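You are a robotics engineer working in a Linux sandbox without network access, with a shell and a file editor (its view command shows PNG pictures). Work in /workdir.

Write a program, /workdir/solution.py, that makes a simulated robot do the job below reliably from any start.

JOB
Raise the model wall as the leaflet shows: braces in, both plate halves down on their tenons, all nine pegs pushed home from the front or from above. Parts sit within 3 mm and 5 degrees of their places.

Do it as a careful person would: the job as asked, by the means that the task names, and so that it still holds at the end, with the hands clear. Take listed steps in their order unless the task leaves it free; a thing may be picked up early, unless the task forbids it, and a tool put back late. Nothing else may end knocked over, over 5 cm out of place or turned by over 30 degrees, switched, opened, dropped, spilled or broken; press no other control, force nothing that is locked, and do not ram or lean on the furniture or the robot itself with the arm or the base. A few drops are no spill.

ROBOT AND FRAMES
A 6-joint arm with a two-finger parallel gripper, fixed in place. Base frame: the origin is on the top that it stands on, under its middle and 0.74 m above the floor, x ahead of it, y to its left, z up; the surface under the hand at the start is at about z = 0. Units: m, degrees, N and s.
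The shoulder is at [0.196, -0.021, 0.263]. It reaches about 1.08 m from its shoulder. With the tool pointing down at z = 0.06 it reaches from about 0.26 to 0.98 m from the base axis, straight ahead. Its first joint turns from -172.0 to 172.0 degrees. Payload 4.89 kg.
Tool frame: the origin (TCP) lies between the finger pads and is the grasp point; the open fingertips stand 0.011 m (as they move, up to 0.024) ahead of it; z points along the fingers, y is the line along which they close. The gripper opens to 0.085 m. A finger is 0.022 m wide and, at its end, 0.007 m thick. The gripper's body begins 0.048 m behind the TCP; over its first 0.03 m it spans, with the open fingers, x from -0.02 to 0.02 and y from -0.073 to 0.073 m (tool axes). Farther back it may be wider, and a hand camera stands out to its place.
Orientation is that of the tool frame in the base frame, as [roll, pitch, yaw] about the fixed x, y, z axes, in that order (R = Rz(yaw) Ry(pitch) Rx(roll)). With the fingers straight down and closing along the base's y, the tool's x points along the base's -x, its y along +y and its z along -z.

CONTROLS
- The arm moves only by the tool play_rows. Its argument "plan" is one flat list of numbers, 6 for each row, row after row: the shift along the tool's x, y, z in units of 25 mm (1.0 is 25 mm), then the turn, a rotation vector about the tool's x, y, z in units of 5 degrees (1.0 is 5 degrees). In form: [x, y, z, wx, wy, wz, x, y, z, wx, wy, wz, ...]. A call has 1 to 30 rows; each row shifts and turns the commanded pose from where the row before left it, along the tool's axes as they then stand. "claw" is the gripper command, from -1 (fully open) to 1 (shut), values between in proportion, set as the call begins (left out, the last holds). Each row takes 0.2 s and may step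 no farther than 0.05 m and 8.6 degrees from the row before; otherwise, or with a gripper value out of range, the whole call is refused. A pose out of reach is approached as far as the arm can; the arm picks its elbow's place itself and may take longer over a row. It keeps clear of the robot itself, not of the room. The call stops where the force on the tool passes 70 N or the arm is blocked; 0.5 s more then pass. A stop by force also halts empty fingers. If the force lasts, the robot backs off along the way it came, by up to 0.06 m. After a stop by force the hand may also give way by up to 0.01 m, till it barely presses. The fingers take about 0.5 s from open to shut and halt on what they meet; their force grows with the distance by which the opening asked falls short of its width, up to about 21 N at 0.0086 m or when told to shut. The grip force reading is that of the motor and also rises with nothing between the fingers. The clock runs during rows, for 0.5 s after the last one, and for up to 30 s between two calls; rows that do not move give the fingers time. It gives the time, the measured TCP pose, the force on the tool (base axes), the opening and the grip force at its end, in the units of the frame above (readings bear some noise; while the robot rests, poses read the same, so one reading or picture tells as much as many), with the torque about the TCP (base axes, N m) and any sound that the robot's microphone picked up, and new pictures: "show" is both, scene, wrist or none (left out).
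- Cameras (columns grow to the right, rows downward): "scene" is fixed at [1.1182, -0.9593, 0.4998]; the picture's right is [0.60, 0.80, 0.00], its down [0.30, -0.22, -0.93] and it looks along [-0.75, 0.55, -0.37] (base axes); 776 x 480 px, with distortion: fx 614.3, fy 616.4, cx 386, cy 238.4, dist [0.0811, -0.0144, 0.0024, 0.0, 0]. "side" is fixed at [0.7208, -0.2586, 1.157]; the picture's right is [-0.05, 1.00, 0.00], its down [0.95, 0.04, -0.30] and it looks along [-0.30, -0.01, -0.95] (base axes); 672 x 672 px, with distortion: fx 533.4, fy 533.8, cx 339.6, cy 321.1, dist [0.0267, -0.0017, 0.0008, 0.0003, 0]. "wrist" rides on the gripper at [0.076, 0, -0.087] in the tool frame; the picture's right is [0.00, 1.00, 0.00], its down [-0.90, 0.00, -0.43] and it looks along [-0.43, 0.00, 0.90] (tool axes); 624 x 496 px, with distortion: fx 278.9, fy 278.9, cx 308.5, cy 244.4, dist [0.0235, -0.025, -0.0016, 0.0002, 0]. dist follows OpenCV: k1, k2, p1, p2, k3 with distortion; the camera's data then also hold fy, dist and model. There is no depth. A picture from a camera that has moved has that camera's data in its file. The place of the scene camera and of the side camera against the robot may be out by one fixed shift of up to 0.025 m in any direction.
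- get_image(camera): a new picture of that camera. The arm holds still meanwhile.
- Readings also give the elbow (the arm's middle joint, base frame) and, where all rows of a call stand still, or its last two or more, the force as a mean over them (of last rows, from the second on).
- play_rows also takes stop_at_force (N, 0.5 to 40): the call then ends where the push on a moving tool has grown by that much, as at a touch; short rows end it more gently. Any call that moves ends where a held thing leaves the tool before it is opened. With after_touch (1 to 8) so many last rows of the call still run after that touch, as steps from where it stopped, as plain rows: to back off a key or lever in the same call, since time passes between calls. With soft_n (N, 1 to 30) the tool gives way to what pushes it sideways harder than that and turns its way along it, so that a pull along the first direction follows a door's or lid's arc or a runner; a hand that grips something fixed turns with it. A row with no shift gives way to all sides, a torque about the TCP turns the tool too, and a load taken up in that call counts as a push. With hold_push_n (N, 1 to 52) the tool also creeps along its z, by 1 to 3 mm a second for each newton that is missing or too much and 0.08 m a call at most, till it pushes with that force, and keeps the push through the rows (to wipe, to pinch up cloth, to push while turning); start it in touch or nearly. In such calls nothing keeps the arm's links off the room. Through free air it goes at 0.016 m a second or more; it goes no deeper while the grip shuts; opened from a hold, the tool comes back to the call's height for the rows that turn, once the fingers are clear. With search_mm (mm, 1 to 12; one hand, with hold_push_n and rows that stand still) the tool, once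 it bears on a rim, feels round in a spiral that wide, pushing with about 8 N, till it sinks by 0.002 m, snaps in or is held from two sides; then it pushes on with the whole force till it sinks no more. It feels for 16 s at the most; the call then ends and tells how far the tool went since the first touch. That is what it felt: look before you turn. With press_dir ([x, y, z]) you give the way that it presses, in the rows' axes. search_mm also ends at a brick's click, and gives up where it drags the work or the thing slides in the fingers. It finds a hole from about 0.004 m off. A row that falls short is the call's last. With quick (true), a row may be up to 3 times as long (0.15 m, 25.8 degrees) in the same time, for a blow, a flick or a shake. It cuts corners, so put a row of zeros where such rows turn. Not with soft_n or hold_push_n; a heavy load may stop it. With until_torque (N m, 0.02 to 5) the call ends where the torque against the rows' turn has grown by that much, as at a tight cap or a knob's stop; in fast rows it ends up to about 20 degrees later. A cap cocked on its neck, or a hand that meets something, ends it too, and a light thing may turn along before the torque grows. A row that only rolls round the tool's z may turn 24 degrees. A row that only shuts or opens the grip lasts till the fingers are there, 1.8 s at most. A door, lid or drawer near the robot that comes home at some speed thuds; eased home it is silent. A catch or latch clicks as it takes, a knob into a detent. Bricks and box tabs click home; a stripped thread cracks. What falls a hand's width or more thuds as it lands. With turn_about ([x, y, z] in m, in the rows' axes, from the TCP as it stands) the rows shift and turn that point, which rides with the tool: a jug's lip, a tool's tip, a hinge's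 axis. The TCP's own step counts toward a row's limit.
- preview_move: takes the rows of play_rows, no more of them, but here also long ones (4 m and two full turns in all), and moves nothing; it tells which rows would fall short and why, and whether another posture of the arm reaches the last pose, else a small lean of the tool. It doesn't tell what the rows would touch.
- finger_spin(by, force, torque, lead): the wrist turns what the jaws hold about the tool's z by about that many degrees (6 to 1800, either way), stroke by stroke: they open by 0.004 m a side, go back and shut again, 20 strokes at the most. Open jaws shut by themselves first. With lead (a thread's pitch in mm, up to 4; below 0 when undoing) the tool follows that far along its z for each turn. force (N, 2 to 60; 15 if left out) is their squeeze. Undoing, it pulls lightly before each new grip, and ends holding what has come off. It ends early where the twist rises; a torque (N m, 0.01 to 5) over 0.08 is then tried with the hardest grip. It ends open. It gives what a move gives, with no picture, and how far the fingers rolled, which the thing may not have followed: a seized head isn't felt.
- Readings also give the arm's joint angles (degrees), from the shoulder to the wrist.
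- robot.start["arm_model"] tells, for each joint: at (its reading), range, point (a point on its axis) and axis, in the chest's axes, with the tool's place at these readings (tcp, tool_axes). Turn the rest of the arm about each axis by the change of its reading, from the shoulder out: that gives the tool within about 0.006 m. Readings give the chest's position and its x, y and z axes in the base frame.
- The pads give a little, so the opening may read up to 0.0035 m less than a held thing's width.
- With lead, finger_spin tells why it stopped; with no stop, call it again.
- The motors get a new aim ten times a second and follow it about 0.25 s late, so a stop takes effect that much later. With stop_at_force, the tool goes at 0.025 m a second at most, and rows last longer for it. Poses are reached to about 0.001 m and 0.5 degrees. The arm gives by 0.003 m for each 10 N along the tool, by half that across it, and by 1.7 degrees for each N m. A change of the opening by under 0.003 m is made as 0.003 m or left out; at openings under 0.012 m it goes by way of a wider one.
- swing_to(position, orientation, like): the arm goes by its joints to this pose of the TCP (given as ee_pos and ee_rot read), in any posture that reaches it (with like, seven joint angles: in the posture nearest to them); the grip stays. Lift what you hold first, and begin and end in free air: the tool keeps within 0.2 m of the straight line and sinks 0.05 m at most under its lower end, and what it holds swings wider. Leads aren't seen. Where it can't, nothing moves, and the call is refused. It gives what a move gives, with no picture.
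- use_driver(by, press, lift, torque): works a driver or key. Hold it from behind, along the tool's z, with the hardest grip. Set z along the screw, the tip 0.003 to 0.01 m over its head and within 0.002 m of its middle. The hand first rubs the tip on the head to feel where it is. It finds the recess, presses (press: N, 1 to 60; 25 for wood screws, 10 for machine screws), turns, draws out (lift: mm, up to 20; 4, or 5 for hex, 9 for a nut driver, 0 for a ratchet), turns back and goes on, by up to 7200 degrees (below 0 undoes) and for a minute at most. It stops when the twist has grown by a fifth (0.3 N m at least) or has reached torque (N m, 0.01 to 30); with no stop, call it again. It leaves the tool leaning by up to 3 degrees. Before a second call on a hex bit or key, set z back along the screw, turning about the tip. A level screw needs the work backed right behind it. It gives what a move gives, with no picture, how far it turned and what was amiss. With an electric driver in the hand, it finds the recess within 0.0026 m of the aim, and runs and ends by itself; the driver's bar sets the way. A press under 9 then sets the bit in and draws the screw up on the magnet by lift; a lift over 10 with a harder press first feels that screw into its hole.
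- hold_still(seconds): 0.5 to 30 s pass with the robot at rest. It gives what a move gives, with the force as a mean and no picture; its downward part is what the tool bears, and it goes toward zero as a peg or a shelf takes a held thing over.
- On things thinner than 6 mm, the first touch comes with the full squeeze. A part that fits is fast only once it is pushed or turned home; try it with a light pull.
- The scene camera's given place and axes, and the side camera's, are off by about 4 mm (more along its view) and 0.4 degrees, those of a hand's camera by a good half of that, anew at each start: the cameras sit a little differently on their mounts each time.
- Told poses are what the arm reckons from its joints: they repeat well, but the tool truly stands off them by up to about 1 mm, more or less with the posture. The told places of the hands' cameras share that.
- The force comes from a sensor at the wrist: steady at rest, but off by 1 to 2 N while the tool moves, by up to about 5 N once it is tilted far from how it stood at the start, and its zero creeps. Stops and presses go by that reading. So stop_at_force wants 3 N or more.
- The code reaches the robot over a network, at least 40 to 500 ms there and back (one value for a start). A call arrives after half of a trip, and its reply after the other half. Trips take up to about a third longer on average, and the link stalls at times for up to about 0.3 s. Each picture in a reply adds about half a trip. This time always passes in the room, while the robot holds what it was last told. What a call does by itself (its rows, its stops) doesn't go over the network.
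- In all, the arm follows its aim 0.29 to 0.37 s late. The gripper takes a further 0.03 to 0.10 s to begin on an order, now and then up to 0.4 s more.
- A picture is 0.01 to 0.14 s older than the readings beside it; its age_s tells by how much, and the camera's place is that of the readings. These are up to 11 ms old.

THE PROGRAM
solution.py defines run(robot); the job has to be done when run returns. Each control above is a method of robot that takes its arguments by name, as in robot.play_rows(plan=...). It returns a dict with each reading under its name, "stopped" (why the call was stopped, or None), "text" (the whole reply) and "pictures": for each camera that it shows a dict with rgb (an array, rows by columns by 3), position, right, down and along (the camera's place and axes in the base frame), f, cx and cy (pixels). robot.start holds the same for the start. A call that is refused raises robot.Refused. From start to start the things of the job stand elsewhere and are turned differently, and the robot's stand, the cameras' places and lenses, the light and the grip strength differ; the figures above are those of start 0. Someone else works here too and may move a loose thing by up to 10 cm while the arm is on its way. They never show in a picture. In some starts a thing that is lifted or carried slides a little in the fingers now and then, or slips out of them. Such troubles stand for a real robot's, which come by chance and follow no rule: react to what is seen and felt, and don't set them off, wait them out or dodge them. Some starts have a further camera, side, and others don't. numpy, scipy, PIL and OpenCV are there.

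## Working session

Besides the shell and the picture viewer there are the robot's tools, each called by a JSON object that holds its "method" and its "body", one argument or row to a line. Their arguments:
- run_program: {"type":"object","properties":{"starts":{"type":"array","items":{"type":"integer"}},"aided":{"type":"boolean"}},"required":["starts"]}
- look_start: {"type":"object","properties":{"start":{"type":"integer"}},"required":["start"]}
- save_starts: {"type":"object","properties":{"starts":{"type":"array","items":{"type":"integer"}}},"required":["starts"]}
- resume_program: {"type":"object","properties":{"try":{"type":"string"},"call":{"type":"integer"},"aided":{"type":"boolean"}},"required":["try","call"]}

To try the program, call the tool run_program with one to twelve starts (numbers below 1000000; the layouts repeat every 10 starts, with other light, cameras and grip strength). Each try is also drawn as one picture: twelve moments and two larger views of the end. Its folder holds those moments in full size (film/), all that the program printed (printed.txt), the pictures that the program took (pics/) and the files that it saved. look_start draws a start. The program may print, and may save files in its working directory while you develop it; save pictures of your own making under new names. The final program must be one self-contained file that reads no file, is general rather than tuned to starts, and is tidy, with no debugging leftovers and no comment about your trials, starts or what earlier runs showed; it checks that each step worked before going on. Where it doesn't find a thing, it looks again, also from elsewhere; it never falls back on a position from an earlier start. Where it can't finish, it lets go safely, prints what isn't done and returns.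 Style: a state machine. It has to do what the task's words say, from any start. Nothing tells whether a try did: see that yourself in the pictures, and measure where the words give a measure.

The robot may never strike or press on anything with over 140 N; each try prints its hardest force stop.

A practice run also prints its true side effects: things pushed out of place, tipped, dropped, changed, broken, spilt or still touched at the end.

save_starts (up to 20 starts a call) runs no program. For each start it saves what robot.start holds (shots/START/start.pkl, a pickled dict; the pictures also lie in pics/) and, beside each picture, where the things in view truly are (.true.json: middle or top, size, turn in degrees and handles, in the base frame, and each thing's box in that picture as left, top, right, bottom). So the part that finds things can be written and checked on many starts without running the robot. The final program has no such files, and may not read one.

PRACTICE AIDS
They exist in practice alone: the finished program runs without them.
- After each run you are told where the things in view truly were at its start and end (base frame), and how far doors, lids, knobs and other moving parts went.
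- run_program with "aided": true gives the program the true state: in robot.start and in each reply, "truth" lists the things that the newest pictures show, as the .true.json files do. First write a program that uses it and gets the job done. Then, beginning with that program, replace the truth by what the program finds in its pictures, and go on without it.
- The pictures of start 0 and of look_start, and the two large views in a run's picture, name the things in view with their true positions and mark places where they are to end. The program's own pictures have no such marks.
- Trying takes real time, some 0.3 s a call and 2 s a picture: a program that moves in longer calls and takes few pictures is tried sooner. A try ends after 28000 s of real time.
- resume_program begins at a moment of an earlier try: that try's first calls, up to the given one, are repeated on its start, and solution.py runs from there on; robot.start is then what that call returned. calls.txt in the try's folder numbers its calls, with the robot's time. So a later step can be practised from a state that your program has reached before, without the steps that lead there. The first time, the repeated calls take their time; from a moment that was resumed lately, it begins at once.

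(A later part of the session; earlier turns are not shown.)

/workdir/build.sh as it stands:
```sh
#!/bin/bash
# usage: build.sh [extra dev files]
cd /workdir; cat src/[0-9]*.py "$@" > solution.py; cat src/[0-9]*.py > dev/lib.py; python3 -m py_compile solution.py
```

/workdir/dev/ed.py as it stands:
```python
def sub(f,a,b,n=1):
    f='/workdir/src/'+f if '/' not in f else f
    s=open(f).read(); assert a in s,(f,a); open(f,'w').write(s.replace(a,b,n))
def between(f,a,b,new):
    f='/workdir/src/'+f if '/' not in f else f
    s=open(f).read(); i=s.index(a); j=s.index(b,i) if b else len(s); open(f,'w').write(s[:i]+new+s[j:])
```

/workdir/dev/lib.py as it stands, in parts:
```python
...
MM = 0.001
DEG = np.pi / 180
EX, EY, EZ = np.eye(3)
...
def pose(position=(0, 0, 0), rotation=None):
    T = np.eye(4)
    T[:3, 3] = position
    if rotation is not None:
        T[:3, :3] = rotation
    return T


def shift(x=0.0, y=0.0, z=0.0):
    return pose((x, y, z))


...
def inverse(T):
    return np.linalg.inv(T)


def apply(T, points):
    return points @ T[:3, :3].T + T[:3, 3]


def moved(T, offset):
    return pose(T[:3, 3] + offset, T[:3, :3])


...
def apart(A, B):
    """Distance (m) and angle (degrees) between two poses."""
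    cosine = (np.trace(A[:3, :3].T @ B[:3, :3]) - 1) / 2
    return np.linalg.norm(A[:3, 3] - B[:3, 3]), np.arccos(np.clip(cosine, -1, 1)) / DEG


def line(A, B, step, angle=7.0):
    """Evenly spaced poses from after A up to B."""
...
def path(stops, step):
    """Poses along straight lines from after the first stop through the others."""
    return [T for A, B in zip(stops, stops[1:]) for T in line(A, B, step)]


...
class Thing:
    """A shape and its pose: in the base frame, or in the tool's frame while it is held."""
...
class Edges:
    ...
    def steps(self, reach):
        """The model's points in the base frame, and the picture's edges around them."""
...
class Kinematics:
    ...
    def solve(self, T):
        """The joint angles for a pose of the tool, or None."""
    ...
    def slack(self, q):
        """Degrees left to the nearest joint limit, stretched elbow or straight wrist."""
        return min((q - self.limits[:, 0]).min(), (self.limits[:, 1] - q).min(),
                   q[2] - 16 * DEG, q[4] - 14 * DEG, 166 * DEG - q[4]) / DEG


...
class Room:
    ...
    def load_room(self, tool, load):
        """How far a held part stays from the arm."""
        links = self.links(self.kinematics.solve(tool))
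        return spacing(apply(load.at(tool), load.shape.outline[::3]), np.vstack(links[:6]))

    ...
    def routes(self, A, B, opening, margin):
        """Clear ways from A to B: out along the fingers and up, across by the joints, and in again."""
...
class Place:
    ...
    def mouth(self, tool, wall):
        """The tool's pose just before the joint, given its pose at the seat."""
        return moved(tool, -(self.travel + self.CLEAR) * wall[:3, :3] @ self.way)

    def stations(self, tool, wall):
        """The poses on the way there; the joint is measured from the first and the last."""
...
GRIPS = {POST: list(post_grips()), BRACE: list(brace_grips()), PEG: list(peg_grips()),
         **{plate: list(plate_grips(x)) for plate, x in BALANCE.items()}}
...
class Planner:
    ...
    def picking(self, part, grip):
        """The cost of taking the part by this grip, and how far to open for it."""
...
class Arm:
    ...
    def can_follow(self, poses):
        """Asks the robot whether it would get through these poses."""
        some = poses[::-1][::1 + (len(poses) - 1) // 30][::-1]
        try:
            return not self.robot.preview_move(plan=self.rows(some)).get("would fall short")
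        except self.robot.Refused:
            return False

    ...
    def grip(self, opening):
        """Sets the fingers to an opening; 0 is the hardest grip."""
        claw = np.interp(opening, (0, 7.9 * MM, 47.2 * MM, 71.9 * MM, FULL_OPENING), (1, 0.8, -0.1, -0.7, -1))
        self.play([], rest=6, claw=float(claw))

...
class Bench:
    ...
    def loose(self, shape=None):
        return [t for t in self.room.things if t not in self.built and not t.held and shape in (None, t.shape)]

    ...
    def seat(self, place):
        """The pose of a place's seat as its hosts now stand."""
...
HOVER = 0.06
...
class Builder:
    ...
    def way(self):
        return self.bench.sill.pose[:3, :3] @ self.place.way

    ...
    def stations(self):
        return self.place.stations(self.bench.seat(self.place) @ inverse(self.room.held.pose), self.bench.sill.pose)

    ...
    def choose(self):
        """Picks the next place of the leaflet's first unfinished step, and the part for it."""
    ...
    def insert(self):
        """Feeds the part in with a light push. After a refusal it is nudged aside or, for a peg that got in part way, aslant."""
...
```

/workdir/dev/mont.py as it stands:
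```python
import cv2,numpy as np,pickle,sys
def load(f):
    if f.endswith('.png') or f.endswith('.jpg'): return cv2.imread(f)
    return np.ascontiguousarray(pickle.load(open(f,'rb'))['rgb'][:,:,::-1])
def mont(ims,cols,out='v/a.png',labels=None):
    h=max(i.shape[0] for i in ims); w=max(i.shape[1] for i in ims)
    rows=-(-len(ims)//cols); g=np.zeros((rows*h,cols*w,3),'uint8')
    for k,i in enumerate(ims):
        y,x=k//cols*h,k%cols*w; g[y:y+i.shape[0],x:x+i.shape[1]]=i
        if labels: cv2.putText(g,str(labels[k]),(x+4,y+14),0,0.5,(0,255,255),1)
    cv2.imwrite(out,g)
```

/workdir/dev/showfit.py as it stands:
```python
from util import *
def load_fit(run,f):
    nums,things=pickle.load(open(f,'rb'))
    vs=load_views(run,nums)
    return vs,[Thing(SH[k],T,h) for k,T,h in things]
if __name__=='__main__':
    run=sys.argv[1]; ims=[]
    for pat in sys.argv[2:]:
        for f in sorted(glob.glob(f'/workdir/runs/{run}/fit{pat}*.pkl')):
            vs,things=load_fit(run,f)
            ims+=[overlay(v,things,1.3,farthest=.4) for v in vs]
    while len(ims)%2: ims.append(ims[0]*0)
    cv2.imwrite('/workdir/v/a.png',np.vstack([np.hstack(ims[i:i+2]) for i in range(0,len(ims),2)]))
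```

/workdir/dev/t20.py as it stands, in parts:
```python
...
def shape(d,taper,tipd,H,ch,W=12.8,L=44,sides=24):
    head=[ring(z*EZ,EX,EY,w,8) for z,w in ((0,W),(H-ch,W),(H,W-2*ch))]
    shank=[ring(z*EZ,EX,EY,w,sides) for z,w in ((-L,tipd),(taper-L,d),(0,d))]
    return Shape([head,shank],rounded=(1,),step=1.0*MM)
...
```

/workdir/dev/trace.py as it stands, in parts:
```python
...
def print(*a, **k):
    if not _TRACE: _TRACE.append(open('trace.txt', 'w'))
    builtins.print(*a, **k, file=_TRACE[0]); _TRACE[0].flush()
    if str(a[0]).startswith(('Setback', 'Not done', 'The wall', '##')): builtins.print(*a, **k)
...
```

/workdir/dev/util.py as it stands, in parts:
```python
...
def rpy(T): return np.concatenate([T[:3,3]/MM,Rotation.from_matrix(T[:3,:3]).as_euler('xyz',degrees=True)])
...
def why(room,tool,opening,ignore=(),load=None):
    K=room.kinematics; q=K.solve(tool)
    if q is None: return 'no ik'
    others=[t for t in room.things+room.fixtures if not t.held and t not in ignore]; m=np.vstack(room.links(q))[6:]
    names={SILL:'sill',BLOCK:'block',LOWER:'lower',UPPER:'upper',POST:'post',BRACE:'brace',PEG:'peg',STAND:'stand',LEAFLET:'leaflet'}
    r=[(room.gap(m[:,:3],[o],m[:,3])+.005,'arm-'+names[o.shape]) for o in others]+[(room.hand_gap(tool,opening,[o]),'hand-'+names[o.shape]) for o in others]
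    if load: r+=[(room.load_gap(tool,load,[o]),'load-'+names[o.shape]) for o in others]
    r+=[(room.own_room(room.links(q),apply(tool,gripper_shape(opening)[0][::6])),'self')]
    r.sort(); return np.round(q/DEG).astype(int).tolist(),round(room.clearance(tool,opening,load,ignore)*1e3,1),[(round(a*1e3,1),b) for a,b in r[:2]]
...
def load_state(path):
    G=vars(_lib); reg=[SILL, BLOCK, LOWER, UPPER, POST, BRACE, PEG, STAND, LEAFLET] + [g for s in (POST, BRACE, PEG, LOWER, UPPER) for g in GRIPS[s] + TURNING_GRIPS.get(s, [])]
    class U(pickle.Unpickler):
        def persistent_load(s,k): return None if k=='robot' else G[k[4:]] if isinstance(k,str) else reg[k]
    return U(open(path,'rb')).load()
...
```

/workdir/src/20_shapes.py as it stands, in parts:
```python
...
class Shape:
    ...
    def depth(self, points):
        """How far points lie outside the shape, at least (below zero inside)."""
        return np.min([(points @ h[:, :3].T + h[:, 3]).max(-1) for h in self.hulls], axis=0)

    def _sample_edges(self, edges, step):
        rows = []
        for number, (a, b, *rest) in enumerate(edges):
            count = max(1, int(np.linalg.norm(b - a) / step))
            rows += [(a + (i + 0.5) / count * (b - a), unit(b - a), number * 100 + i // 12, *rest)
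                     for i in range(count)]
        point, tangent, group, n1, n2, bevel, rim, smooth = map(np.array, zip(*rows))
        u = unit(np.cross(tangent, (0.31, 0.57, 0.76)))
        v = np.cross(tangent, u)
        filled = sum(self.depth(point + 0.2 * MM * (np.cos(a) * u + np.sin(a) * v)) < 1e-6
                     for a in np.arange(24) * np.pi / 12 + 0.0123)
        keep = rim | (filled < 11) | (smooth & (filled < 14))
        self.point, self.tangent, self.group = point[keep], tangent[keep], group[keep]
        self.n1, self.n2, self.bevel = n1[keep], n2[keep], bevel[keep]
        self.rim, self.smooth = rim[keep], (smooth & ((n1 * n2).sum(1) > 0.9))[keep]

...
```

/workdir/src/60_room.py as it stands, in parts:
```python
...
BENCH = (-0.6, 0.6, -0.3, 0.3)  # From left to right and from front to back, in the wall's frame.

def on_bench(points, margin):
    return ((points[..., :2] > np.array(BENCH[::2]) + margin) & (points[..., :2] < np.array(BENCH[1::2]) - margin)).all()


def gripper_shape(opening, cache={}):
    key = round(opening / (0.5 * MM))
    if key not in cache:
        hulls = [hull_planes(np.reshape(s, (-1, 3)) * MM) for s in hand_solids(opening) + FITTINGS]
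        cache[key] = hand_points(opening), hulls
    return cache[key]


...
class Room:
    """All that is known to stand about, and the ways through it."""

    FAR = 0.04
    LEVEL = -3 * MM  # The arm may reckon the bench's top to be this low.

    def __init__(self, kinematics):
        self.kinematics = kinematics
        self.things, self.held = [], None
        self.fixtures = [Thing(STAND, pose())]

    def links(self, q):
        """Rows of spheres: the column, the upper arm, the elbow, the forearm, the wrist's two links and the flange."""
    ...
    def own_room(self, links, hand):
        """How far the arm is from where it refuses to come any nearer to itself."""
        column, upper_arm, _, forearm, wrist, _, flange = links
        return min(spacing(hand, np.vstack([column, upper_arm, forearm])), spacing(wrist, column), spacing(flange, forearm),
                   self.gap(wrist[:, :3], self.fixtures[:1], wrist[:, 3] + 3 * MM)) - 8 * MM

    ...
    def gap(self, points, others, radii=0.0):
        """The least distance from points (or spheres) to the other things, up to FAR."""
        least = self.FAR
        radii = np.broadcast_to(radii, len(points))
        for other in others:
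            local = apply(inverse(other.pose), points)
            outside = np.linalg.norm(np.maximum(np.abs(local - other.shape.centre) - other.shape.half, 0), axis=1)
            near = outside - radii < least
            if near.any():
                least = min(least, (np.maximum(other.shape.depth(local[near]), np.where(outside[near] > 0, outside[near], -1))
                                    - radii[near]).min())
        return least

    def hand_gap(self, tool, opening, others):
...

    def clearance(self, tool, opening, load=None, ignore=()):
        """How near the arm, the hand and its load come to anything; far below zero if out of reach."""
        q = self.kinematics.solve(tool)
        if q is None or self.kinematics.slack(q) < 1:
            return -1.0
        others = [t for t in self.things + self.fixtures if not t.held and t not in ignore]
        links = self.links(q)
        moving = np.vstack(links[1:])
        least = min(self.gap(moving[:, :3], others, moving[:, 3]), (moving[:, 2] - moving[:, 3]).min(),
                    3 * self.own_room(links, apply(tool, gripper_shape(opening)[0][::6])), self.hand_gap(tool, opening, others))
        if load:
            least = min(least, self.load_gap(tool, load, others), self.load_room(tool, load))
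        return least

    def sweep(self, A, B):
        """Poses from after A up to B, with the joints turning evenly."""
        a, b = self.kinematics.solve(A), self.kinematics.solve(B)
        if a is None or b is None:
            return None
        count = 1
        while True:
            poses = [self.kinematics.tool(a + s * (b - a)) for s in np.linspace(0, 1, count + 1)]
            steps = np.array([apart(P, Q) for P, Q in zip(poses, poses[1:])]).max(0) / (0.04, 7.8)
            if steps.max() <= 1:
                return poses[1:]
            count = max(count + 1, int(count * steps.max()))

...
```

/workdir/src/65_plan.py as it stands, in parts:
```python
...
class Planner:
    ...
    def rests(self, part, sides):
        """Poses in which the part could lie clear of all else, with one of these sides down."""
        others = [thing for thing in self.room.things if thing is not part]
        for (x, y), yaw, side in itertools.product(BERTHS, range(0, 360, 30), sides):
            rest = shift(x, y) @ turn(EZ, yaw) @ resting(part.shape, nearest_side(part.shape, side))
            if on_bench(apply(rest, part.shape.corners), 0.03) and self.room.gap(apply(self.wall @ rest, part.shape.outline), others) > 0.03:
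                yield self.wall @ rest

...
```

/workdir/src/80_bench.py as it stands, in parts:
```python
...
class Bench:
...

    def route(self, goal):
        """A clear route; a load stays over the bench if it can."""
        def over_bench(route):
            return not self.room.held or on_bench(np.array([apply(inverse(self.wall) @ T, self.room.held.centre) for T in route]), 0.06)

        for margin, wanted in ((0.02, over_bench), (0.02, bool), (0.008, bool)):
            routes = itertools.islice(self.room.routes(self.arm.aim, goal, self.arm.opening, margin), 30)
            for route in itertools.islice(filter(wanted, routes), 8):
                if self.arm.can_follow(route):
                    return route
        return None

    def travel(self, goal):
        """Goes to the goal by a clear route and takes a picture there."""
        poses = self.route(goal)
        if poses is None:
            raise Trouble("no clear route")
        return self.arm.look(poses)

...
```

```bash
cd /workdir && export OMP_NUM_THREADS=1 OPENBLAS_NUM_THREADS=1 && sed -i 's/m=np.vstack(room.links(q))\[6:\]/m=np.vstack(room.links(q)[1:])/; s/m\[:,3\])+.005/m[:,3])/' dev/util.py && python3 - <<'E'
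import sys; sys.path.insert(0,'dev')
from util import *
b=load_state('runs/028_start30/state0239.pkl'); room=b.room; pl=b.planner
for place in (b.steps[2][0],b.steps[3][0]):
    part=b.bench.loose(place.shape)[0]
    for g in GRIPS[place.shape][:5]+GRIPS[place.shape][25:30]:
        tool=pl.wall@place.seat@g.pose
        load=Thing(place.shape,inverse(g.pose),True)
        print(place.name,g.cost,pl.picking(part,g),why(room,tool,.051,[part]),why(room,place.stations(tool,pl.wall)[0],.051,[part])[2],round(room.load_room(place.mouth(tool,pl.wall),load)*1e3))
E
```

```text
the lower plate half 0.0 (inf, 0.0) ([-79, -2, 126, 124, 90, 11], np.float64(-2.5), [(np.float64(-2.5), 'arm-post'), (np.float64(20.0), 'hand-brace')]) [(np.float64(12.7), 'arm-post'), (32.0, 'self')] 161
the lower plate half 0.5 (np.float64(0.32068102351720273), 0.057999999999999996) ([-80, 5, 116, 106, 88, 9], np.float64(-4.2), [(np.float64(-4.2), 'arm-post'), (np.float64(16.6), 'hand-brace')]) [(np.float64(8.5), 'arm-post'), (32.0, 'self')] 157
the lower plate half 3.5 (inf, 0.0) ([-77, -6, 135, 144, 93, 12], np.float64(-0.1), [(np.float64(-0.1), 'arm-post'), (np.float64(19.7), 'hand-brace')]) [(np.float64(18.4), 'arm-post'), (32.0, 'self')] 163
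the lower plate half 1.0 (0.0, 0.057999999999999996) ([-81, 13, 106, 89, 86, 7], np.float64(-5.3), [(np.float64(-5.3), 'arm-post'), (np.float64(16.0), 'hand-brace')]) [(np.float64(5.5), 'arm-post'), (32.0, 'self')] 149
the lower plate half 4.0 (inf, 0.0) ([-75, -5, 144, 168, 98, 13], np.float64(3.3), [(np.float64(3.3), 'arm-post'), (np.float64(16.0), 'hand-brace')]) [(np.float64(25.6), 'arm-post'), (32.0, 'self')] 124
the lower plate half 3.0 (inf, 0.0) ([-79, -2, 126, 124, 90, -169], np.float64(-2.5), [(np.float64(-2.5), 'arm-post'), (np.float64(20.0), 'hand-brace')]) [(np.float64(12.7), 'arm-post'), (32.0, 'self')] 161
the lower plate half 3.5 (np.float64(0.32068102351720273), 0.057999999999999996) ([-80, 5, 116, 106, 88, -171], np.float64(-4.2), [(np.float64(-4.2), 'arm-post'), (np.float64(16.6), 'hand-brace')]) [(np.float64(8.5), 'arm-post'), (32.0, 'self')] 157
the lower plate half 3.5 (inf, 0.0) ([-77, -6, 135, 144, 93, -168], np.float64(-0.1), [(np.float64(-0.1), 'arm-post'), (np.float64(19.7), 'hand-brace')]) [(np.float64(18.4), 'arm-post'), (32.0, 'self')] 163
the lower plate half 4.0 (0.0, 0.057999999999999996) ([-81, 13, 106, 89, 86, -173], np.float64(-5.3), [(np.float64(-5.3), 'arm-post'), (np.float64(16.0), 'hand-brace')]) [(np.float64(5.5), 'arm-post'), (32.0, 'self')] 149
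the lower plate half 4.0 (inf, 0.0) ([-75, -5, 144, 168, 98, -167], np.float64(3.3), [(np.float64(3.3), 'arm-post'), (np.float64(16.0), 'hand-brace')]) [(np.float64(25.6), 'arm-post'), (32.0, 'self')] 124
the upper plate half 3.0 (inf, 0.0) ([-65, -38, 147, 109, 90, 25], np.float64(19.2), [(np.float64(19.2), 'hand-brace'), (np.float64(20.8), 'arm-post')]) [(32.0, 'self'), (40.0, 'arm-block')] -2
the upper plate half 3.5 (inf, 0.0) ([-70, -29, 141, 98, 85, 19], np.float64(10.2), [(np.float64(10.2), 'arm-post'), (np.float64(19.1), 'hand-brace')]) [(32.0, 'self'), (np.float64(37.9), 'arm-post')] -14
the upper plate half 3.5 (inf, 0.0) ([-56, -43, 153, 122, 98, 33], np.float64(17.0), [(np.float64(17.0), 'hand-brace'), (np.float64(22.8), 'hand-brace')]) [(32.0, 'self'), (40.0, 'arm-block')] 18
the upper plate half 4.0 (inf, 0.0) ([-74, -19, 136, 88, 82, 14], np.float64(4.3), [(np.float64(4.3), 'arm-post'), (np.float64(19.1), 'hand-brace')]) [(np.float64(27.5), 'arm-post'), (32.0, 'self')] -20
the upper plate half 4.0 (inf, 0.0) ([-44, -41, 158, 140, 111, 42], np.float64(-38.5), [(np.float64(-12.8), 'self'), (np.float64(21.4), 'hand-brace')]) [(32.0, 'self'), (40.0, 'arm-block')] 48
the upper plate half 0.0 (inf, 0.0) ([-65, -38, 147, 109, 90, -155], np.float64(19.2), [(np.float64(19.2), 'hand-brace'), (np.float64(20.8), 'arm-post')]) [(32.0, 'self'), (40.0, 'arm-block')] -2
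the upper plate half 3.5 (inf, 0.0) ([-70, -29, 141, 98, 85, -161], np.float64(10.2), [(np.float64(10.2), 'arm-post'), (np.float64(19.1), 'hand-brace')]) [(32.0, 'self'), (np.float64(37.9), 'arm-post')] -14
the upper plate half 0.5 (inf, 0.0) ([-56, -43, 153, 122, 98, -147], np.float64(17.0), [(np.float64(17.0), 'hand-brace'), (np.float64(22.8), 'hand-brace')]) [(32.0, 'self'), (40.0, 'arm-block')] 18
the upper plate half 4.0 (inf, 0.0) ([-74, -19, 136, 88, 82, -166], np.float64(4.3), [(np.float64(4.3), 'arm-post'), (np.float64(19.1), 'hand-brace')]) [(np.float64(27.5), 'arm-post'), (32.0, 'self')] -20
the upper plate half 1.0 (inf, 0.0) ([-44, -41, 158, 140, 111, -138], np.float64(-38.5), [(np.float64(-12.8), 'self'), (np.float64(21.4), 'hand-brace')]) [(32.0, 'self'), (40.0, 'arm-block')] 48
```

```bash
cd /workdir && export OMP_NUM_THREADS=1 OPENBLAS_NUM_THREADS=1 && python3 - <<'E'
import sys; sys.path.insert(0,'dev')
from ed import *
sub('20_shapes.py','''    def _sample_edges(self''','''    def distance(self, points):
        """The same, but closer to the truth beyond edges and corners."""
        bounds = []
        for solid, hull in zip(self.solids, self.hulls):
            outside = np.linalg.norm(points - np.clip(points, solid.min(0), solid.max(0)), axis=1)
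            bounds.append(np.maximum((points @ hull[:, :3].T + hull[:, 3]).max(-1), np.where(outside > 0, outside, -1)))
        return np.min(bounds, axis=0)

    def _sample_edges(self''')
sub('60_room.py','''                least = min(least, (np.maximum(other.shape.depth(local[near]), np.where(outside[near] > 0, outside[near], -1))
                                    - radii[near]).min())''','''                least = min(least, (other.shape.distance(local[near]) - radii[near]).min())''')
E
./build.sh; timeout 550 python3 dev/t3.py 0 1 2 3 8
```

```text
layout 0 19 mit 4.0 s30/2 z[7,0,-7] | let 1.9 s26/23 z[-6,0,-8] | rit 2.1 s45/6 z[-9,0,-5] | br1 0.9 | br2 0.9 | br3 1.0 | br4 1.4 | lof 0.0 | upf 1.4 | pe1 2.1 | pe2 1.4 | pe3 1.7 | pe4 1.5 | pe5 1.6 | pe6 1.7 | pe7 2.2 | pe8 2.2 | pe9 2.5
layout 1 21 rit 0.5 s32/15 z[7,0,-7] | let 1.0 s32/26 z[-7,0,-7] | mit 2.6 s35/8 z[6,0,-8] | br1 0.8 | br2 0.8 | br3 0.9 | br4 0.9 | lof 0.0 | upf 0.2 | pe1 0.8 | pe2 0.9 | pe3 1.5 | pe4 1.0 | pe5 1.3 | pe6 1.4 | pe7 1.4 | pe8 1.5 | pe9 2.2
layout 2 21 rit 0.5 s31/15 z[7,0,-7] | let 0.6 s22/26 z[-7,0,-7] | mit 2.6 s31/8 z[6,0,-8] | br1 0.7 | br2 0.7 | br3 2.8 | br4 3.7 | lof 0.0 | upf 0.7 | pe1 0.8 | pe2 0.9 | pe3 1.5 | pe4 1.0 | pe5 1.3 | pe6 1.4 | pe7 1.4 | pe8 1.4 | pe9 1.8
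layout 3 19 rit 0.7 s24/15 z[7,0,-7] | mit 2.0 s35/6 z[7,0,-7] | let 1.7 s27/27 z[-6,0,-8] | br1 0.6 | br2 0.7 | br3 1.1 | br4 1.4 | lof 0.0 | upf 0.2 | pe1 0.9 | pe2 1.3 | pe3 1.6 | pe4 1.4 | pe5 1.4 | pe6 1.5 | pe7 2.0 | pe8 2.2 | pe9 2.3
layout 8 20 let 0.4 s36/23 z[-7,0,-7] | rit 0.4 s33/18 z[7,0,-7] | mit 1.8 s35/6 z[-7,0,-7] | br1 0.6 | br2 0.9 | br3 1.0 | br4 2.6 | lof 0.0 | upf 0.2 | pe1 0.6 | pe2 0.7 | pe3 0.8 | pe4 0.8 | pe5 0.8 | pe6 0.8 | pe7 0.9 | pe8 0.9 | pe9 1.3
```

```bash
cd /workdir && export OMP_NUM_THREADS=1 OPENBLAS_NUM_THREADS=1 && grep -n -B12 -A3 "no clear route" runs/028_start30/trace.txt | cut -c1-200 | head -60;  grep -n -B6 -A3 "no clear route" runs/028_start34/trace.txt | cut -c1-200 | head -30
```

```text
411-    fit peg v[104] [-0.  -0.  -2.4 -0.6  0.1 -0. ] s0.85 n141 [-0.3  1.1 -1.3 -0.6  0.1  0. ]
412-    lacking -0.7
413-choose [peg 2] call 504 t 926
414-    job peg 3 [467  33  50   0   0  94] cost 1.3  1s
415-approach [peg 3] call 504 t 926
416-    fit block v[105] [-0.  -0.2  0.2 -0.  -0.1  0.1] s0.86 n1071 
417-    fit peg v[105] [-0.   0.  -0.1  0.1 -0.   0. ] s0.66 n82 
418-grasp [peg 3] call 507 t 934
419-    width 12.9
420-lift [peg 3] call 509 t 940
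421-    fit peg held v[106] [ 0.1  0.2 -0.2 -0.1 -0.2 -0.2] s0.92 n172 
422-carry [peg 3] call 511 t 943
423:Setback in carry: no clear route
424-##   [peg 3] call 511, 0 s and 0 mm into the state, tool [471  30 140]
425-recover [peg 3] call 511 t 943
426-set_down [peg 3] call 512 t 947
--
437-    fit peg v[111, 112, 113, 114] [-0.1 -0.4  0.3  0.  -0.   0. ] s0.29 n275 
438-    fit peg v[111, 112, 113, 114] [-0.4 -0.3  1.1 -0.2 -0.1 -0.1] s0.91 n293 
439-choose [peg 3] call 555 t 1009
440-    job peg 3 [467  33  49   0   0  94] cost 1.3  1s
441-approach [peg 3] call 555 t 1009
442-    fit block v[115] [ 0.5  0.2  0.5  0.2 -0.1 -0.3] s0.87 n971 
443-    fit peg v[115] [-0.4 -0.2 -0.1 -0.   0.2 -0. ] s0.82 n90 
444-grasp [peg 3] call 559 t 1022
445-    width 13.2
446-lift [peg 3] call 561 t 1028
447-    fit peg held v[116] [ 1.3  0.3 -1.8  1.3 -0.5  0. ] s0.95 n169 
448-carry [peg 3] call 563 t 1031
449:Setback in carry: no clear route
450-##   [peg 3] call 563, 0 s and 0 mm into the state, tool [472  32 139]
451-recover [peg 3] call 563 t 1031
452-set_down [peg 3] call 564 t 1033
63-    fit wall v[21] [ 0.  -0.1  0.2 -0.1 -0.1 -0.1] s0.94 n278 
64-    fit post v[21] [ 0.7 -0.1  0.  -0.   0.2  0.2] s0.83 n251 [ 0.7 -0.1  0.1  0.   0.2  0.2]
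65-    lacking 0.1
66-choose [the middle post] call 82 t 158
67-    job the right post [ -19 -235   21   81   90  101] cost 0.5  0s
68-approach [the right post] call 82 t 158
69:Setback in approach: no clear route
70-##   [the right post] call 83, 2 s and 0 mm into the state, tool [ 53   1 144]
71-recover [the right post] call 83 t 160
72-search [the right post] call 85 t 171
```

```bash
cd /workdir && export OMP_NUM_THREADS=1 OPENBLAS_NUM_THREADS=1 && python3 - <<'E'
import sys; sys.path.insert(0,'dev')
from util import *
def dbg(b,A,B,op):
    room=b.room; W=b.bench.wall
    print('A',rpy(inverse(W)@A).round(0),why(room,A,op,load=room.held)); print('B',rpy(inverse(W)@B).round(0),why(room,B,op,load=room.held))
    for m in (0.02,0.008):
        t0=time.time(); r=list(itertools.islice(room.routes(A,B,op,m),3)); print(m,[len(x) for x in r],time.time()-t0)
    for name,E in (('A',A),('B',B)):
        for back,up in ((0.06,0),(0.13,0),(0,0.05),(0,.11),(0.06,.11),(0,0.19),(0,.28),(0.06,.28)):
            T=moved(E@shift(z=-back),up*EZ); print('  ',name,back,up,why(room,T,op,load=room.held))
b=load_state('runs/028_start34/state0082.pkl')
b.choose(); j=b.job
dbg(b,b.arm.aim,j.part.pose@j.grip.taking@shift(z=-HOVER),j.opening)
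b=load_state('runs/028_start30/state0504.pkl')
b.choose(); j=b.job; part=j.part
A=moved(part.pose@j.grip.taking,HOVER*EZ)
part.pose,part.held,b.room.held=inverse(j.symmetry@j.grip.pose),True,part
tool=b.bench.wall@b.place.seat@inverse(part.pose)
dbg(b,A,b.place.stations(tool,b.bench.wall)[0],.013)
E
```

```text
A [ 53.   1. 145. 180.  60.   0.] ([26, 40, 157, 227, 145, 54], np.float64(8.8), [(np.float64(8.5), 'self'), (np.float64(8.8), 'hand-post')])
B [  99. -193.   76.  180.  -45. -160.] ([32, 40, 135, 203, 127, -132], np.float64(10.9), [(np.float64(10.9), 'hand-post'), (32.0, 'self')])
0.02 [] 1.7592215538024902
0.008 [] 2.1604466438293457
   A 0.06 0 ([37, 20, 157, 191, 149, 74], np.float64(35.9), [(np.float64(12.0), 'self'), (40.0, 'arm-block')])
   A 0.13 0 ([50, 0, 151, 144, 150, 99], np.float64(25.2), [(np.float64(8.4), 'self'), (40.0, 'arm-block')])
   A 0 0.05 ([26, 22, 158, 211, 145, 54], np.float64(11.8), [(np.float64(8.3), 'self'), (np.float64(11.8), 'hand-post')])
   A 0 0.11 ([26, 2, 156, 188, 145, 54], np.float64(39.9), [(np.float64(13.3), 'self'), (40.0, 'arm-block')])
   A 0.06 0.11 ([37, -13, 152, 153, 149, 74], np.float64(20.7), [(np.float64(15.8), 'self'), (np.float64(20.7), 'arm-stand')])
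   A 0 0.19 ([26, -18, 150, 163, 145, 54], np.float64(20.9), [(np.float64(19.2), 'self'), (np.float64(20.9), 'arm-stand')])
   A 0 0.28 ([26, -29, 140, 141, 145, 54], np.float64(-11.7), [(np.float64(-11.7), 'arm-stand'), (np.float64(19.2), 'self')])
   A 0.06 0.28 ([37, -31, 132, 115, 149, 74], np.float64(-58.2), [(np.float64(-58.2), 'arm-stand'), (np.float64(15.8), 'self')])
   B 0.06 0 ([37, 30, 138, 193, 129, -126], 40.0, [(32.0, 'self'), (40.0, 'arm-block')])
   B 0.13 0 ([44, 18, 139, 176, 132, -118], 40.0, [(np.float64(31.0), 'self'), (40.0, 'arm-block')])
   B 0 0.05 ([32, 30, 136, 195, 127, -132], 40.0, [(32.0, 'self'), (40.0, 'arm-block')])
   B 0 0.11 ([32, 19, 136, 183, 127, -132], 40.0, [(32.0, 'self'), (40.0, 'arm-block')])
   B 0.06 0.11 ([37, 10, 136, 170, 129, -126], 40.0, [(32.0, 'self'), (40.0, 'arm-block')])
   B 0 0.19 ([32, 7, 133, 167, 127, -132], 40.0, [(32.0, 'self'), (40.0, 'arm-block')])
   B 0 0.28 ([32, -4, 126, 150, 127, -132], 40.0, [(32.0, 'self'), (40.0, 'arm-block')])
   B 0.06 0.28 ([37, -9, 122, 138, 129, -126], 40.0, [(32.0, 'self'), (40.0, 'arm-block')])
A [ 470.   31.  139. -180.   12.  -41.] ([25, -9, 146, 126, 95, 157], np.float64(16.0), [(np.float64(16.0), 'load-block'), (np.float64(31.3), 'load-peg')])
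B [-212. -133.  201. -102.  -44.   17.] ([-48, 53, 64, 43, 145, 33], np.float64(10.7), [(np.float64(10.7), 'arm-upper'), (np.float64(18.9), 'self')])
0.02 [23, 25, 25] 0.37109827995300293
0.008 [23, 25, 25] 0.36783552169799805
   A 0.06 0 ([26, -15, 139, 113, 95, 158], np.float64(29.1), [(np.float64(29.1), 'arm-stand'), (32.0, 'self')])
   A 0.13 0 ([27, -19, 130, 100, 94, 159], np.float64(16.4), [(np.float64(16.4), 'arm-stand'), (32.0, 'self')])
   A 0 0.05 ([25, -17, 142, 114, 95, 157], np.float64(26.8), [(np.float64(26.8), 'arm-stand'), (32.0, 'self')])
   A 0 0.11 ([25, -22, 135, 102, 95, 157], np.float64(9.4), [(np.float64(9.4), 'arm-stand'), (32.0, 'self')])
   A 0.06 0.11 ([26, -23, 126, 92, 95, 158], np.float64(4.3), [(np.float64(4.3), 'arm-stand'), (32.0, 'self')])
   A 0 0.19 ([25, -26, 125, 88, 95, 157], np.float64(-1.4), [(np.float64(-1.4), 'arm-stand'), (32.0, 'self')])
   A 0 0.28 ([25, -27, 112, 74, 95, 157], np.float64(-2.8), [(np.float64(-2.8), 'arm-stand'), (32.0, 'self')])
   A 0.06 0.28 ([26, -24, 101, 67, 95, 158], np.float64(3.5), [(np.float64(3.5), 'arm-stand'), (32.0, 'self')])
   B 0.06 0 ([-44, 59, 51, 34, 142, 35], np.float64(6.8), [(np.float64(6.8), 'arm-upper'), (np.float64(21.9), 'self')])
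   B 0.13 0 ([-40, 70, 27, 20, 138, 36], np.float64(-10.0), [(np.float64(-10.0), 'arm-upper'), (np.float64(16.9), 'self')])
   B 0 0.05 ([-48, 50, 63, 38, 145, 33], np.float64(15.4), [(np.float64(15.4), 'arm-upper'), (np.float64(18.9), 'self')])
   B 0 0.11 ([-48, 47, 59, 31, 145, 33], np.float64(20.0), [(np.float64(18.4), 'self'), (np.float64(20.0), 'arm-upper')])
   B 0.06 0.11 ([-44, 54, 44, 22, 142, 35], np.float64(14.5), [(np.float64(10.4), 'self'), (np.float64(14.5), 'arm-upper')])
   B 0 0.19 ([-48, 45, 52, 21, 145, 33], np.float64(2.4), [(np.float64(0.8), 'self'), (np.float64(22.8), 'arm-upper')])
   B 0 0.28 ([-48, 45, 38, 8, 145, 33], np.float64(-61.7), [(np.float64(-20.6), 'self'), (np.float64(22.7), 'arm-upper')])
   B 0.06 0.28 no ik
```

```bash
cd /workdir && export OMP_NUM_THREADS=1 OPENBLAS_NUM_THREADS=1 && grep -n "on_bench" src/*.py; python3 - <<'E'
import sys; sys.path.insert(0,'dev')
from ed import *
between('60_room.py','def on_bench(','def gripper_shape','''def bench_margin(points):
    """How far within the bench's edges these points of the wall's frame stay."""
    return min((points[..., :2] - BENCH[::2]).min(), (BENCH[1::2] - points[..., :2]).min())


''')
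sub('65_plan.py','if on_bench(apply(rest, part.shape.corners), 0.03) and','if bench_margin(apply(rest, part.shape.corners)) > 0.03 and')
between('60_room.py','    def sweep(self, A, B):',None,'''    def sweep(self, a, b):
        """The tool's poses from after one posture up to another, with the joints turning evenly."""
        count = 1
        while True:
            poses = [self.kinematics.tool(a + s * (b - a)) for s in np.linspace(0, 1, count + 1)]
            steps = np.array([apart(P, Q) for P, Q in zip(poses, poses[1:])]).max(0) / (0.04, 7.8)
            if steps.max() <= 1:
                return poses[1:]
            count = max(count + 1, int(count * steps.max()))

    def routes(self, A, B, opening, margin, wanted):
        """Clear ways from A to B: out along the fingers and up, across by the joints, and in again. Detours come last."""
        known, rng = {}, np.random.default_rng(0)

        def clearance(T):
            key = np.round(T, 4).tobytes()
            if key not in known:
                known[key] = self.clearance(T, opening, self.held)
            return known[key]

        def clear(poses, ends):
            """Near its ends a way may be as tight as these are."""
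            return all(clearance(T) >= min([margin] + [clearance(E) - 0.002 + 0.1 * apart(T, E)[0] for E in ends])
                       for T in poses[len(poses) // 2:] + poses[:len(poses) // 2])

        def legs(end):
            for back, up in itertools.product((0, 0.06, 0.13), (0, 0.05, 0.11, 0.19, 0.28)):
                behind = end @ shift(z=-back)
                poses = [end] + (line(end, behind, 0.02) if back else []) + (line(behind, moved(behind, up * EZ), 0.03) if up else [])
                q = self.kinematics.solve(poses[-1])
                if q is not None:
                    yield back + up, poses, q

        ways = sorted(itertools.product(legs(A), legs(B)), key=lambda way: way[0][0] + way[1][0]) if clearance(B) > 0 else []
        detours = ((ways[rng.integers(len(ways))], rng.normal(size=6) * self.DETOUR) for _ in range(300 if ways else 0))
        for ((_, out, a), (_, back_in, b)), aside in itertools.chain(((way, 0) for way in ways), detours):
            via = (a + b) / 2 + aside
            if self.kinematics.slack(via) > 1 and clear(out, [A]) and clear(back_in, [B]) and clear([self.kinematics.tool(via)], [A, B]):
                across = self.sweep(a, via) + self.sweep(via, b)
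                between = [pose((P[:3, 3] + Q[:3, 3]) / 2, Q[:3, :3]) for P, Q in zip(across, across[1:])]
                if wanted(across) and clear(across, [A, B]) and clear(between, [A, B]):
                    yield out[1:] + across[:-1] + back_in[::-1]
''')
sub('60_room.py','''    LEVEL = -3 * MM''','''    DETOUR = np.array([15, 15, 15, 30, 30, 40]) * DEG
    LEVEL = -3 * MM''')
between('80_bench.py','    def route(self, goal):','    def travel(','''    def route(self, goal):
        """A clear route; a load stays over the bench if it can."""
        arm, load = self.arm, self.room.held

        def margin(tools):
            return bench_margin(np.array([apply(inverse(self.wall) @ tool, load.centre) for tool in tools]))

        def over_bench(tools):
            return not load or margin(tools) > min(0.08, margin([arm.aim, goal]) - 0.02)

        for room, wanted in [(0.02, over_bench), (0.008, over_bench)] + [(0.012, bool)] * bool(load):
            for route in itertools.islice(self.room.routes(arm.aim, goal, arm.opening, room, wanted), 8):
                if arm.can_follow(route):
                    return route
        return None

''')
E
./build.sh; cat > dev/t30.py <<'E'
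from util import *
def test(b,A,B,op):
    b.arm.aim=A; b.arm.opening=op; b.arm.can_follow=lambda r: True
    t0=time.time(); r=b.bench.route(B); print(len(r) if r else None,'%.1fs'%(time.time()-t0), 'min clearance %.1f'%(1e3*min(b.room.clearance(T,op,b.room.held) for T in r)) if r else '')
b=load_state('runs/028_start34/state0082.pkl')
b.choose(); j=b.job
test(b,b.arm.aim,j.part.pose@j.grip.taking@shift(z=-HOVER),j.opening)
for f in sorted(glob.glob('runs/028_start30/state*.pkl')):
    b=load_state(f); b.choose(); j=b.job
    if not j or b.place.part: continue
    part=j.part; print(f[-8:-4],b.place.name,end=': ')
    H=j.part.pose@j.grip.taking@shift(z=-HOVER)
    test(b,b.arm.aim,H,j.opening)
    A=moved(part.pose@j.grip.taking,HOVER*EZ)
    part.pose,part.held,b.room.held=inverse(j.symmetry@j.grip.pose),True,part
    tool=b.bench.wall@b.place.seat@inverse(part.pose)
    print('            ',end=''); test(b,A,b.place.stations(tool,b.bench.wall)[0],j.grip.width)
E
timeout 550 python3 dev/t30.py
```

```text
src/60_room.py:10:def on_bench(points, margin):
src/65_plan.py:211:            if on_bench(apply(rest, part.shape.corners), 0.03) and self.room.gap(apply(self.wall @ rest, part.shape.outline), others) > 0.03:
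src/80_bench.py:25:            return not self.room.held or on_bench(np.array([apply(inverse(self.wall) @ T, self.room.held.centre) for T in route]), 0.06)
38 0.5s min clearance 10.9
0021 the middle post: 17 0.1s min clearance 10.9
            22 0.3s min clearance 28.2
0053 the middle post: 14 0.1s min clearance 10.9
            24 0.3s min clearance 8.3
0081 the left post: 20 0.1s min clearance 9.0
            26 0.1s min clearance 13.1
0112 brace 1: 22 0.2s min clearance 5.0
            37 0.2s min clearance 22.2
0142 brace 2: 17 0.1s min clearance 31.9
            35 0.2s min clearance 22.0
0173 brace 3: 22 0.1s min clearance 40.0
            36 0.4s min clearance 22.8
0176 brace 3: 6 0.0s min clearance 18.2
            40 0.5s min clearance 22.8
0182 brace 3: 8 0.0s min clearance 40.0
            36 0.4s min clearance 22.8
0209 brace 4: 38 0.2s min clearance 17.6
            26 0.1s min clearance 20.0
0239 the lower plate half: 26 0.3s min clearance 11.1
            29 0.5s min clearance 13.6
0278 the upper plate half: None 0.2s 
            50 1.3s min clearance 4.7Traceback (most recent call last):
  File "/workdir/dev/t30.py", line 9, in <module>
    b=load_state(f); b.choose(); j=b.job
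                     ~~~~~~~~^^
  File "/workdir/dev/lib.py", line 1682, in choose
    raise Trouble(f"no part for {place.name} can be taken")
lib.Trouble: no part for the upper plate half can be taken
```

```bash
cd /workdir && export OMP_NUM_THREADS=1 OPENBLAS_NUM_THREADS=1 && sed -i 's/    b=load_state(f); b.choose(); j=b.job/    b=load_state(f)\n    try: b.choose()\n    except Trouble: continue\n    j=b.job/; s/sorted(glob.glob(.runs\/028_start30\/state\*.pkl.))/sorted(glob.glob("runs\/028_start30\/state*.pkl"))[10:]/' dev/t30.py && timeout 550 python3 dev/t30.py; python3 - <<'E'
import sys; sys.path.insert(0,'dev')
from util import *
b=load_state('runs/028_start30/state0278.pkl'); b.choose(); j=b.job; W=b.bench.wall
H=j.part.pose@j.grip.taking@shift(z=-HOVER)
print(j.cost,rpy(j.grip.pose).round(),why(b.room,H,j.opening),why(b.room,b.arm.aim,j.opening),why(b.room,j.part.pose@j.grip.taking,j.opening,[j.part]))
E
```

```text
38 0.5s min clearance 10.9
0278 the upper plate half: None 0.2s 
            50 1.3s min clearance 4.7
0376 the upper plate half: 30 0.1s min clearance 2.6
            50 1.3s min clearance 4.3
0431 peg 1: 21 0.1s min clearance 40.0
            17 0.1s min clearance 13.5
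0468 peg 2: 16 0.1s min clearance 10.5
            14 0.1s min clearance 7.1
0504 peg 3: 14 0.1s min clearance 23.9
            22 0.1s min clearance 10.7
0541 peg 3: 6 0.0s min clearance 21.5
            31 0.5s min clearance 10.7
0555 peg 3: 33 0.1s min clearance 5.0
            22 0.1s min clearance 10.7
0593 peg 3: 36 0.1s min clearance 37.1
            49 0.5s min clearance 10.7
0611 peg 3: 30 0.1s min clearance 4.8
            49 1.5s min clearance 10.7
0667 peg 4: 40 2.5s min clearance 0.4
            29 0.2s min clearance 10.1
0708 peg 5: 42 0.2s min clearance 1.8
            35 0.2s min clearance 11.8
0751 peg 6: 44 0.2s min clearance 9.6
            23 0.3s min clearance 23.2
0795 peg 7: 19 0.1s min clearance 23.9
            24 0.3s min clearance 22.9
0833 peg 8: 22 0.1s min clearance 27.4
            37 0.3s min clearance 20.0
0881 peg 9: 38 0.3s min clearance 38.1
            24 0.2s min clearance 23.7
2.975934689148276 [114.   0.  40. 180. -15. 180.] ([-87, 50, 73, 127, 76, 108], np.float64(3.2), [(np.float64(3.2), 'arm-post'), (np.float64(20.6), 'arm-leaflet')]) ([-44, 44, 80, 52, 133, -12], np.float64(17.3), [(np.float64(5.8), 'self'), (40.0, 'arm-block')]) ([-86, 55, 72, 132, 76, 109], np.float64(3.9), [(np.float64(3.9), 'arm-post'), (np.float64(6.9), 'arm-leaflet')])
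```

```bash
cd /workdir && export OMP_NUM_THREADS=1 OPENBLAS_NUM_THREADS=1 && python3 - <<'E'
import sys; sys.path.insert(0,'dev')
from ed import *
between('60_room.py','    def clearance(self, tool, opening, load=None','        if load:','''    def clearance(self, tool, opening, load=None, ignore=(), passing=False):
        """How near the arm, the hand and its load come to anything; far below zero if out of reach.

        The shoulder hardly strays from its course, so in passing a little room counts for more there.
        """
        q = self.kinematics.solve(tool)
        if q is None or self.kinematics.slack(q) < 1:
            return -1.0
        others = [t for t in self.things + self.fixtures if not t.held and t not in ignore]
        links = self.links(q)
        shoulder, moving = np.split(np.vstack(links[1:]), [3])
        least = min(self.gap(shoulder[:, :3], others, shoulder[:, 3]) * (6 if passing else 1),
                    self.gap(moving[:, :3], others, moving[:, 3]), (moving[:, 2] - moving[:, 3]).min(),
                    3 * self.own_room(links, apply(tool, gripper_shape(opening)[0][::6])), self.hand_gap(tool, opening, others))
''')
sub('60_room.py','known[key] = self.clearance(T, opening, self.held)','known[key] = self.clearance(T, opening, self.held, passing=True)')
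E
./build.sh; sed -i 's/b.room.clearance(T,op,b.room.held)/b.room.clearance(T,op,b.room.held,passing=True)/; s/\[10:\]/[10:14]/' dev/t30.py; timeout 550 python3 dev/t30.py; grep -n -A40 "choose \[brace 2\] call" runs/028_start34/trace.txt | cut -c1-200 | head -70
```

```text
38 0.6s min clearance 10.9
0278 the upper plate half: 29 0.3s min clearance 19.3
            42 0.4s min clearance 22.6
0376 the upper plate half: 30 0.1s min clearance 15.8
            42 0.3s min clearance 25.1
0431 peg 1: 21 0.1s min clearance 40.0
            17 0.1s min clearance 23.6
158:choose [brace 2] call 176 t 329
159-    job brace 3 [ 230 -115    8    0    0   17] cost 0.9  0s
160-approach [brace 3] call 176 t 329
161-    fit brace v[42] [ 0.4  0.   1.3  0.  -0.1  0.2] s0.95 n251 
162-grasp [brace 3] call 179 t 338
163-    width 21.2
164-lift [brace 3] call 181 t 344
165-    fit brace held v[43] [ 0.3  0.2 -0.2 -0.5 -0.2  0.1] s0.85 n191 
166-carry [brace 3] call 183 t 347
167-    fit brace held v[44] [-0.1  0.   0.2  0.3 -0.3  0.1] s0.80 n190 
168-    fit wall v[44] [-0.2 -0.3  0.3  0.  -0.1  0.1] s0.69 n699 
169-    fit post v[44] [ 0.  -0.5  0.2 -0.3 -0.   0.1] s0.68 n209 [ 0.  -0.3  0.2 -0.3  0.   0.1]
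170-present [brace 3] call 186 t 356
171-    fit brace held v[45] [-0.1  0.1  0.1  0.6 -0.2  0. ] s0.79 n190 
172-    fit wall v[44, 45] [-0.2 -0.3  0.2  0.  -0.1  0.1] s0.73 n1079 
173-    fit post v[44, 45] [-0.1  0.1  0.2 -0.   0.   0.1] s0.82 n346 [-0.1  0.1  0.2  0.   0.   0.1]
174-insert [brace 3] call 187 t 360
175-    feed 28.2 | 7.2:2,0,2 8.1:9,-1,7
176-    fit brace held v[46] [-0.2 -0.1  0.1 -0.2  0.  -0.1] s0.83 n142 
177-    lacking 14.5
178-back_out [brace 3] call 193 t 366
179-    fit brace held v[47] [ 0.2  0.1 -0.2  0.3  0.1  0. ] s0.76 n189 
180-    fit wall v[44, 47] [-0.4 -0.1  0.4  0.1 -0.   0. ] s0.69 n1286 
181-    fit post v[44, 47] [ 0.3 -0.2  0.3 -0.2 -0.1  0.2] s0.61 n474 [ 0.2 -0.1  0.3 -0.2 -0.1  0.2]
182-    lacking 12.3
183-insert [brace 3] call 194 t 368
184-    feed 28.0 | 6.9:2,0,3 8.1:7,-1,6
185-    fit brace held v[48] [-0.2 -0.   0.3  0.1 -0.2  0. ] s0.83 n140 
186-    lacking 14.2
187-back_out [brace 3] call 202 t 376
188-    fit brace held v[49] [ 0.2  0.1 -0.2  0.3  0.   0.1] s0.78 n188 
189-    fit wall v[44, 49] [-0.2 -0.2  0.4  0.2 -0.   0. ] s0.71 n1194 
190-    fit post v[44, 49] [ 0.1  0.2  0.2 -0.  -0.   0.2] s0.69 n466 [0.1 0.2 0.2 0.  0.  0.2]
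191-    lacking 12.2
192-insert [brace 3] call 203 t 378
193-    feed 28.1 | 7.8:2,1,1 10.5:1,0,0 25.4:3,0,0 26.7:8,0,2
194-    fit brace held v[50] [-2.1  0.1  1.8 -0.2 -0.3 -0.5] s0.92 n82 
195-    lacking -2.6
196-release [brace 3] call 220 t 396
197-    lacking -2.6
198-check [brace 3] call 223 t 402
```

```bash
cd /workdir && export OMP_NUM_THREADS=1 OPENBLAS_NUM_THREADS=1 && sed -n 198,204p runs/028_start34/trace.txt | cut -c1-200; grep -h -A1 "^insert \[brace" runs/028_start3[04]/trace.txt | grep feed; grep -h -A4 "^check \[brace" runs/028_start3[04]/trace.txt | grep "fit brace\|lacking" | cut -c1-200; python3 dev/showfit.py 028_start34 049 050 051
```

```text
check [brace 3] call 223 t 402
    fit wall v[51] [-0.4  0.2  0.3  0.  -0.1 -0.1] s0.72 n734 
    fit post v[51] [ 0.1 -0.3  0.2 -0.1 -0.  -0.1] s0.80 n203 [ 0.1 -0.2  0.2 -0.1  0.  -0.1]
    fit brace v[51] [ 2.3  0.5  1.1 -1.9  1.2 -3.1] s0.91 n161 [ 3.  -1.3  0.3 -1.9  1.2 -3.1]
    lacking 2.3
choose [brace 3] call 223 t 402
Setback in choose: no part for brace 3 can be taken
    feed 28.0 | 22.3:2,0,1 24.2:4,-2,4 25.2:10,-1,6
    feed 28.2 | 24.8:-4,0,5 25.8:-10,0,10
    feed 27.7 | 22.4:1,0,2 24.4:5,-1,5 25.5:9,-1,6
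    feed 28.6 | 25.0:-4,1,4 26.7:-7,1,4
    feed 28.0 | 22.4:2,0,1 23.9:4,0,4 25.6:10,0,5
    feed 27.7 | 24.5:-2,1,3 25.7:-7,1,3
    feed 28.2 | 7.2:2,0,2 8.1:9,-1,7
    feed 28.0 | 6.9:2,0,3 8.1:7,-1,6
    feed 28.1 | 7.8:2,1,1 10.5:1,0,0 25.4:3,0,0 26.7:8,0,2
    feed 28.3 | 25.2:-5,0,4 25.9:-10,0,5
    fit brace v[33] [ 0.4 -0.7 -0.  -0.2  1.3 -0.6] s0.99 n155 [ 1.  -1.1 -1.2 -0.2  1.3 -0.6]
    lacking 0.4
    fit brace v[39] [-0.2 -0.8 -0.  -0.  -1.3  0.9] s0.98 n155 [-0.9 -1.5 -1.1  0.  -1.3  0.9]
    lacking 0.2
    fit brace v[49] [ 0.4  0.2  0.2 -0.8  1.4 -0.3] s0.94 n155 [ 1.2  0.2 -0.9 -0.8  1.4 -0.3]
    lacking 0.4
    fit brace v[55] [-0.2  1.1 -0.2 -0.5 -1.2  0.6] s0.78 n191 [-0.9  0.8 -1.1 -0.5 -1.2  0.6]
    lacking 0.2
    fit brace v[35] [ 0.9 -0.6  0.  -1.4  1.2 -0.3] s0.98 n156 [ 1.5  0.3 -0.7 -1.4  1.2 -0.3]
    lacking 1.0
    fit brace v[41] [-0.   0.7 -0.4 -1.5 -1.  -0.7] s0.70 n187 [-0.6  2.  -1.3 -1.5 -1.  -0.7]
    lacking 0.0
    fit brace v[51] [ 2.3  0.5  1.1 -1.9  1.2 -3.1] s0.91 n161 [ 3.  -1.3  0.3 -1.9  1.2 -3.1]
    lacking 2.3
    fit brace v[57] [-0.3  0.2  0.1 -0.7 -1.1  0.4] s0.94 n192 [-1.   0.2 -0.8 -0.7 -1.1  0.4]
    lacking 0.3
```

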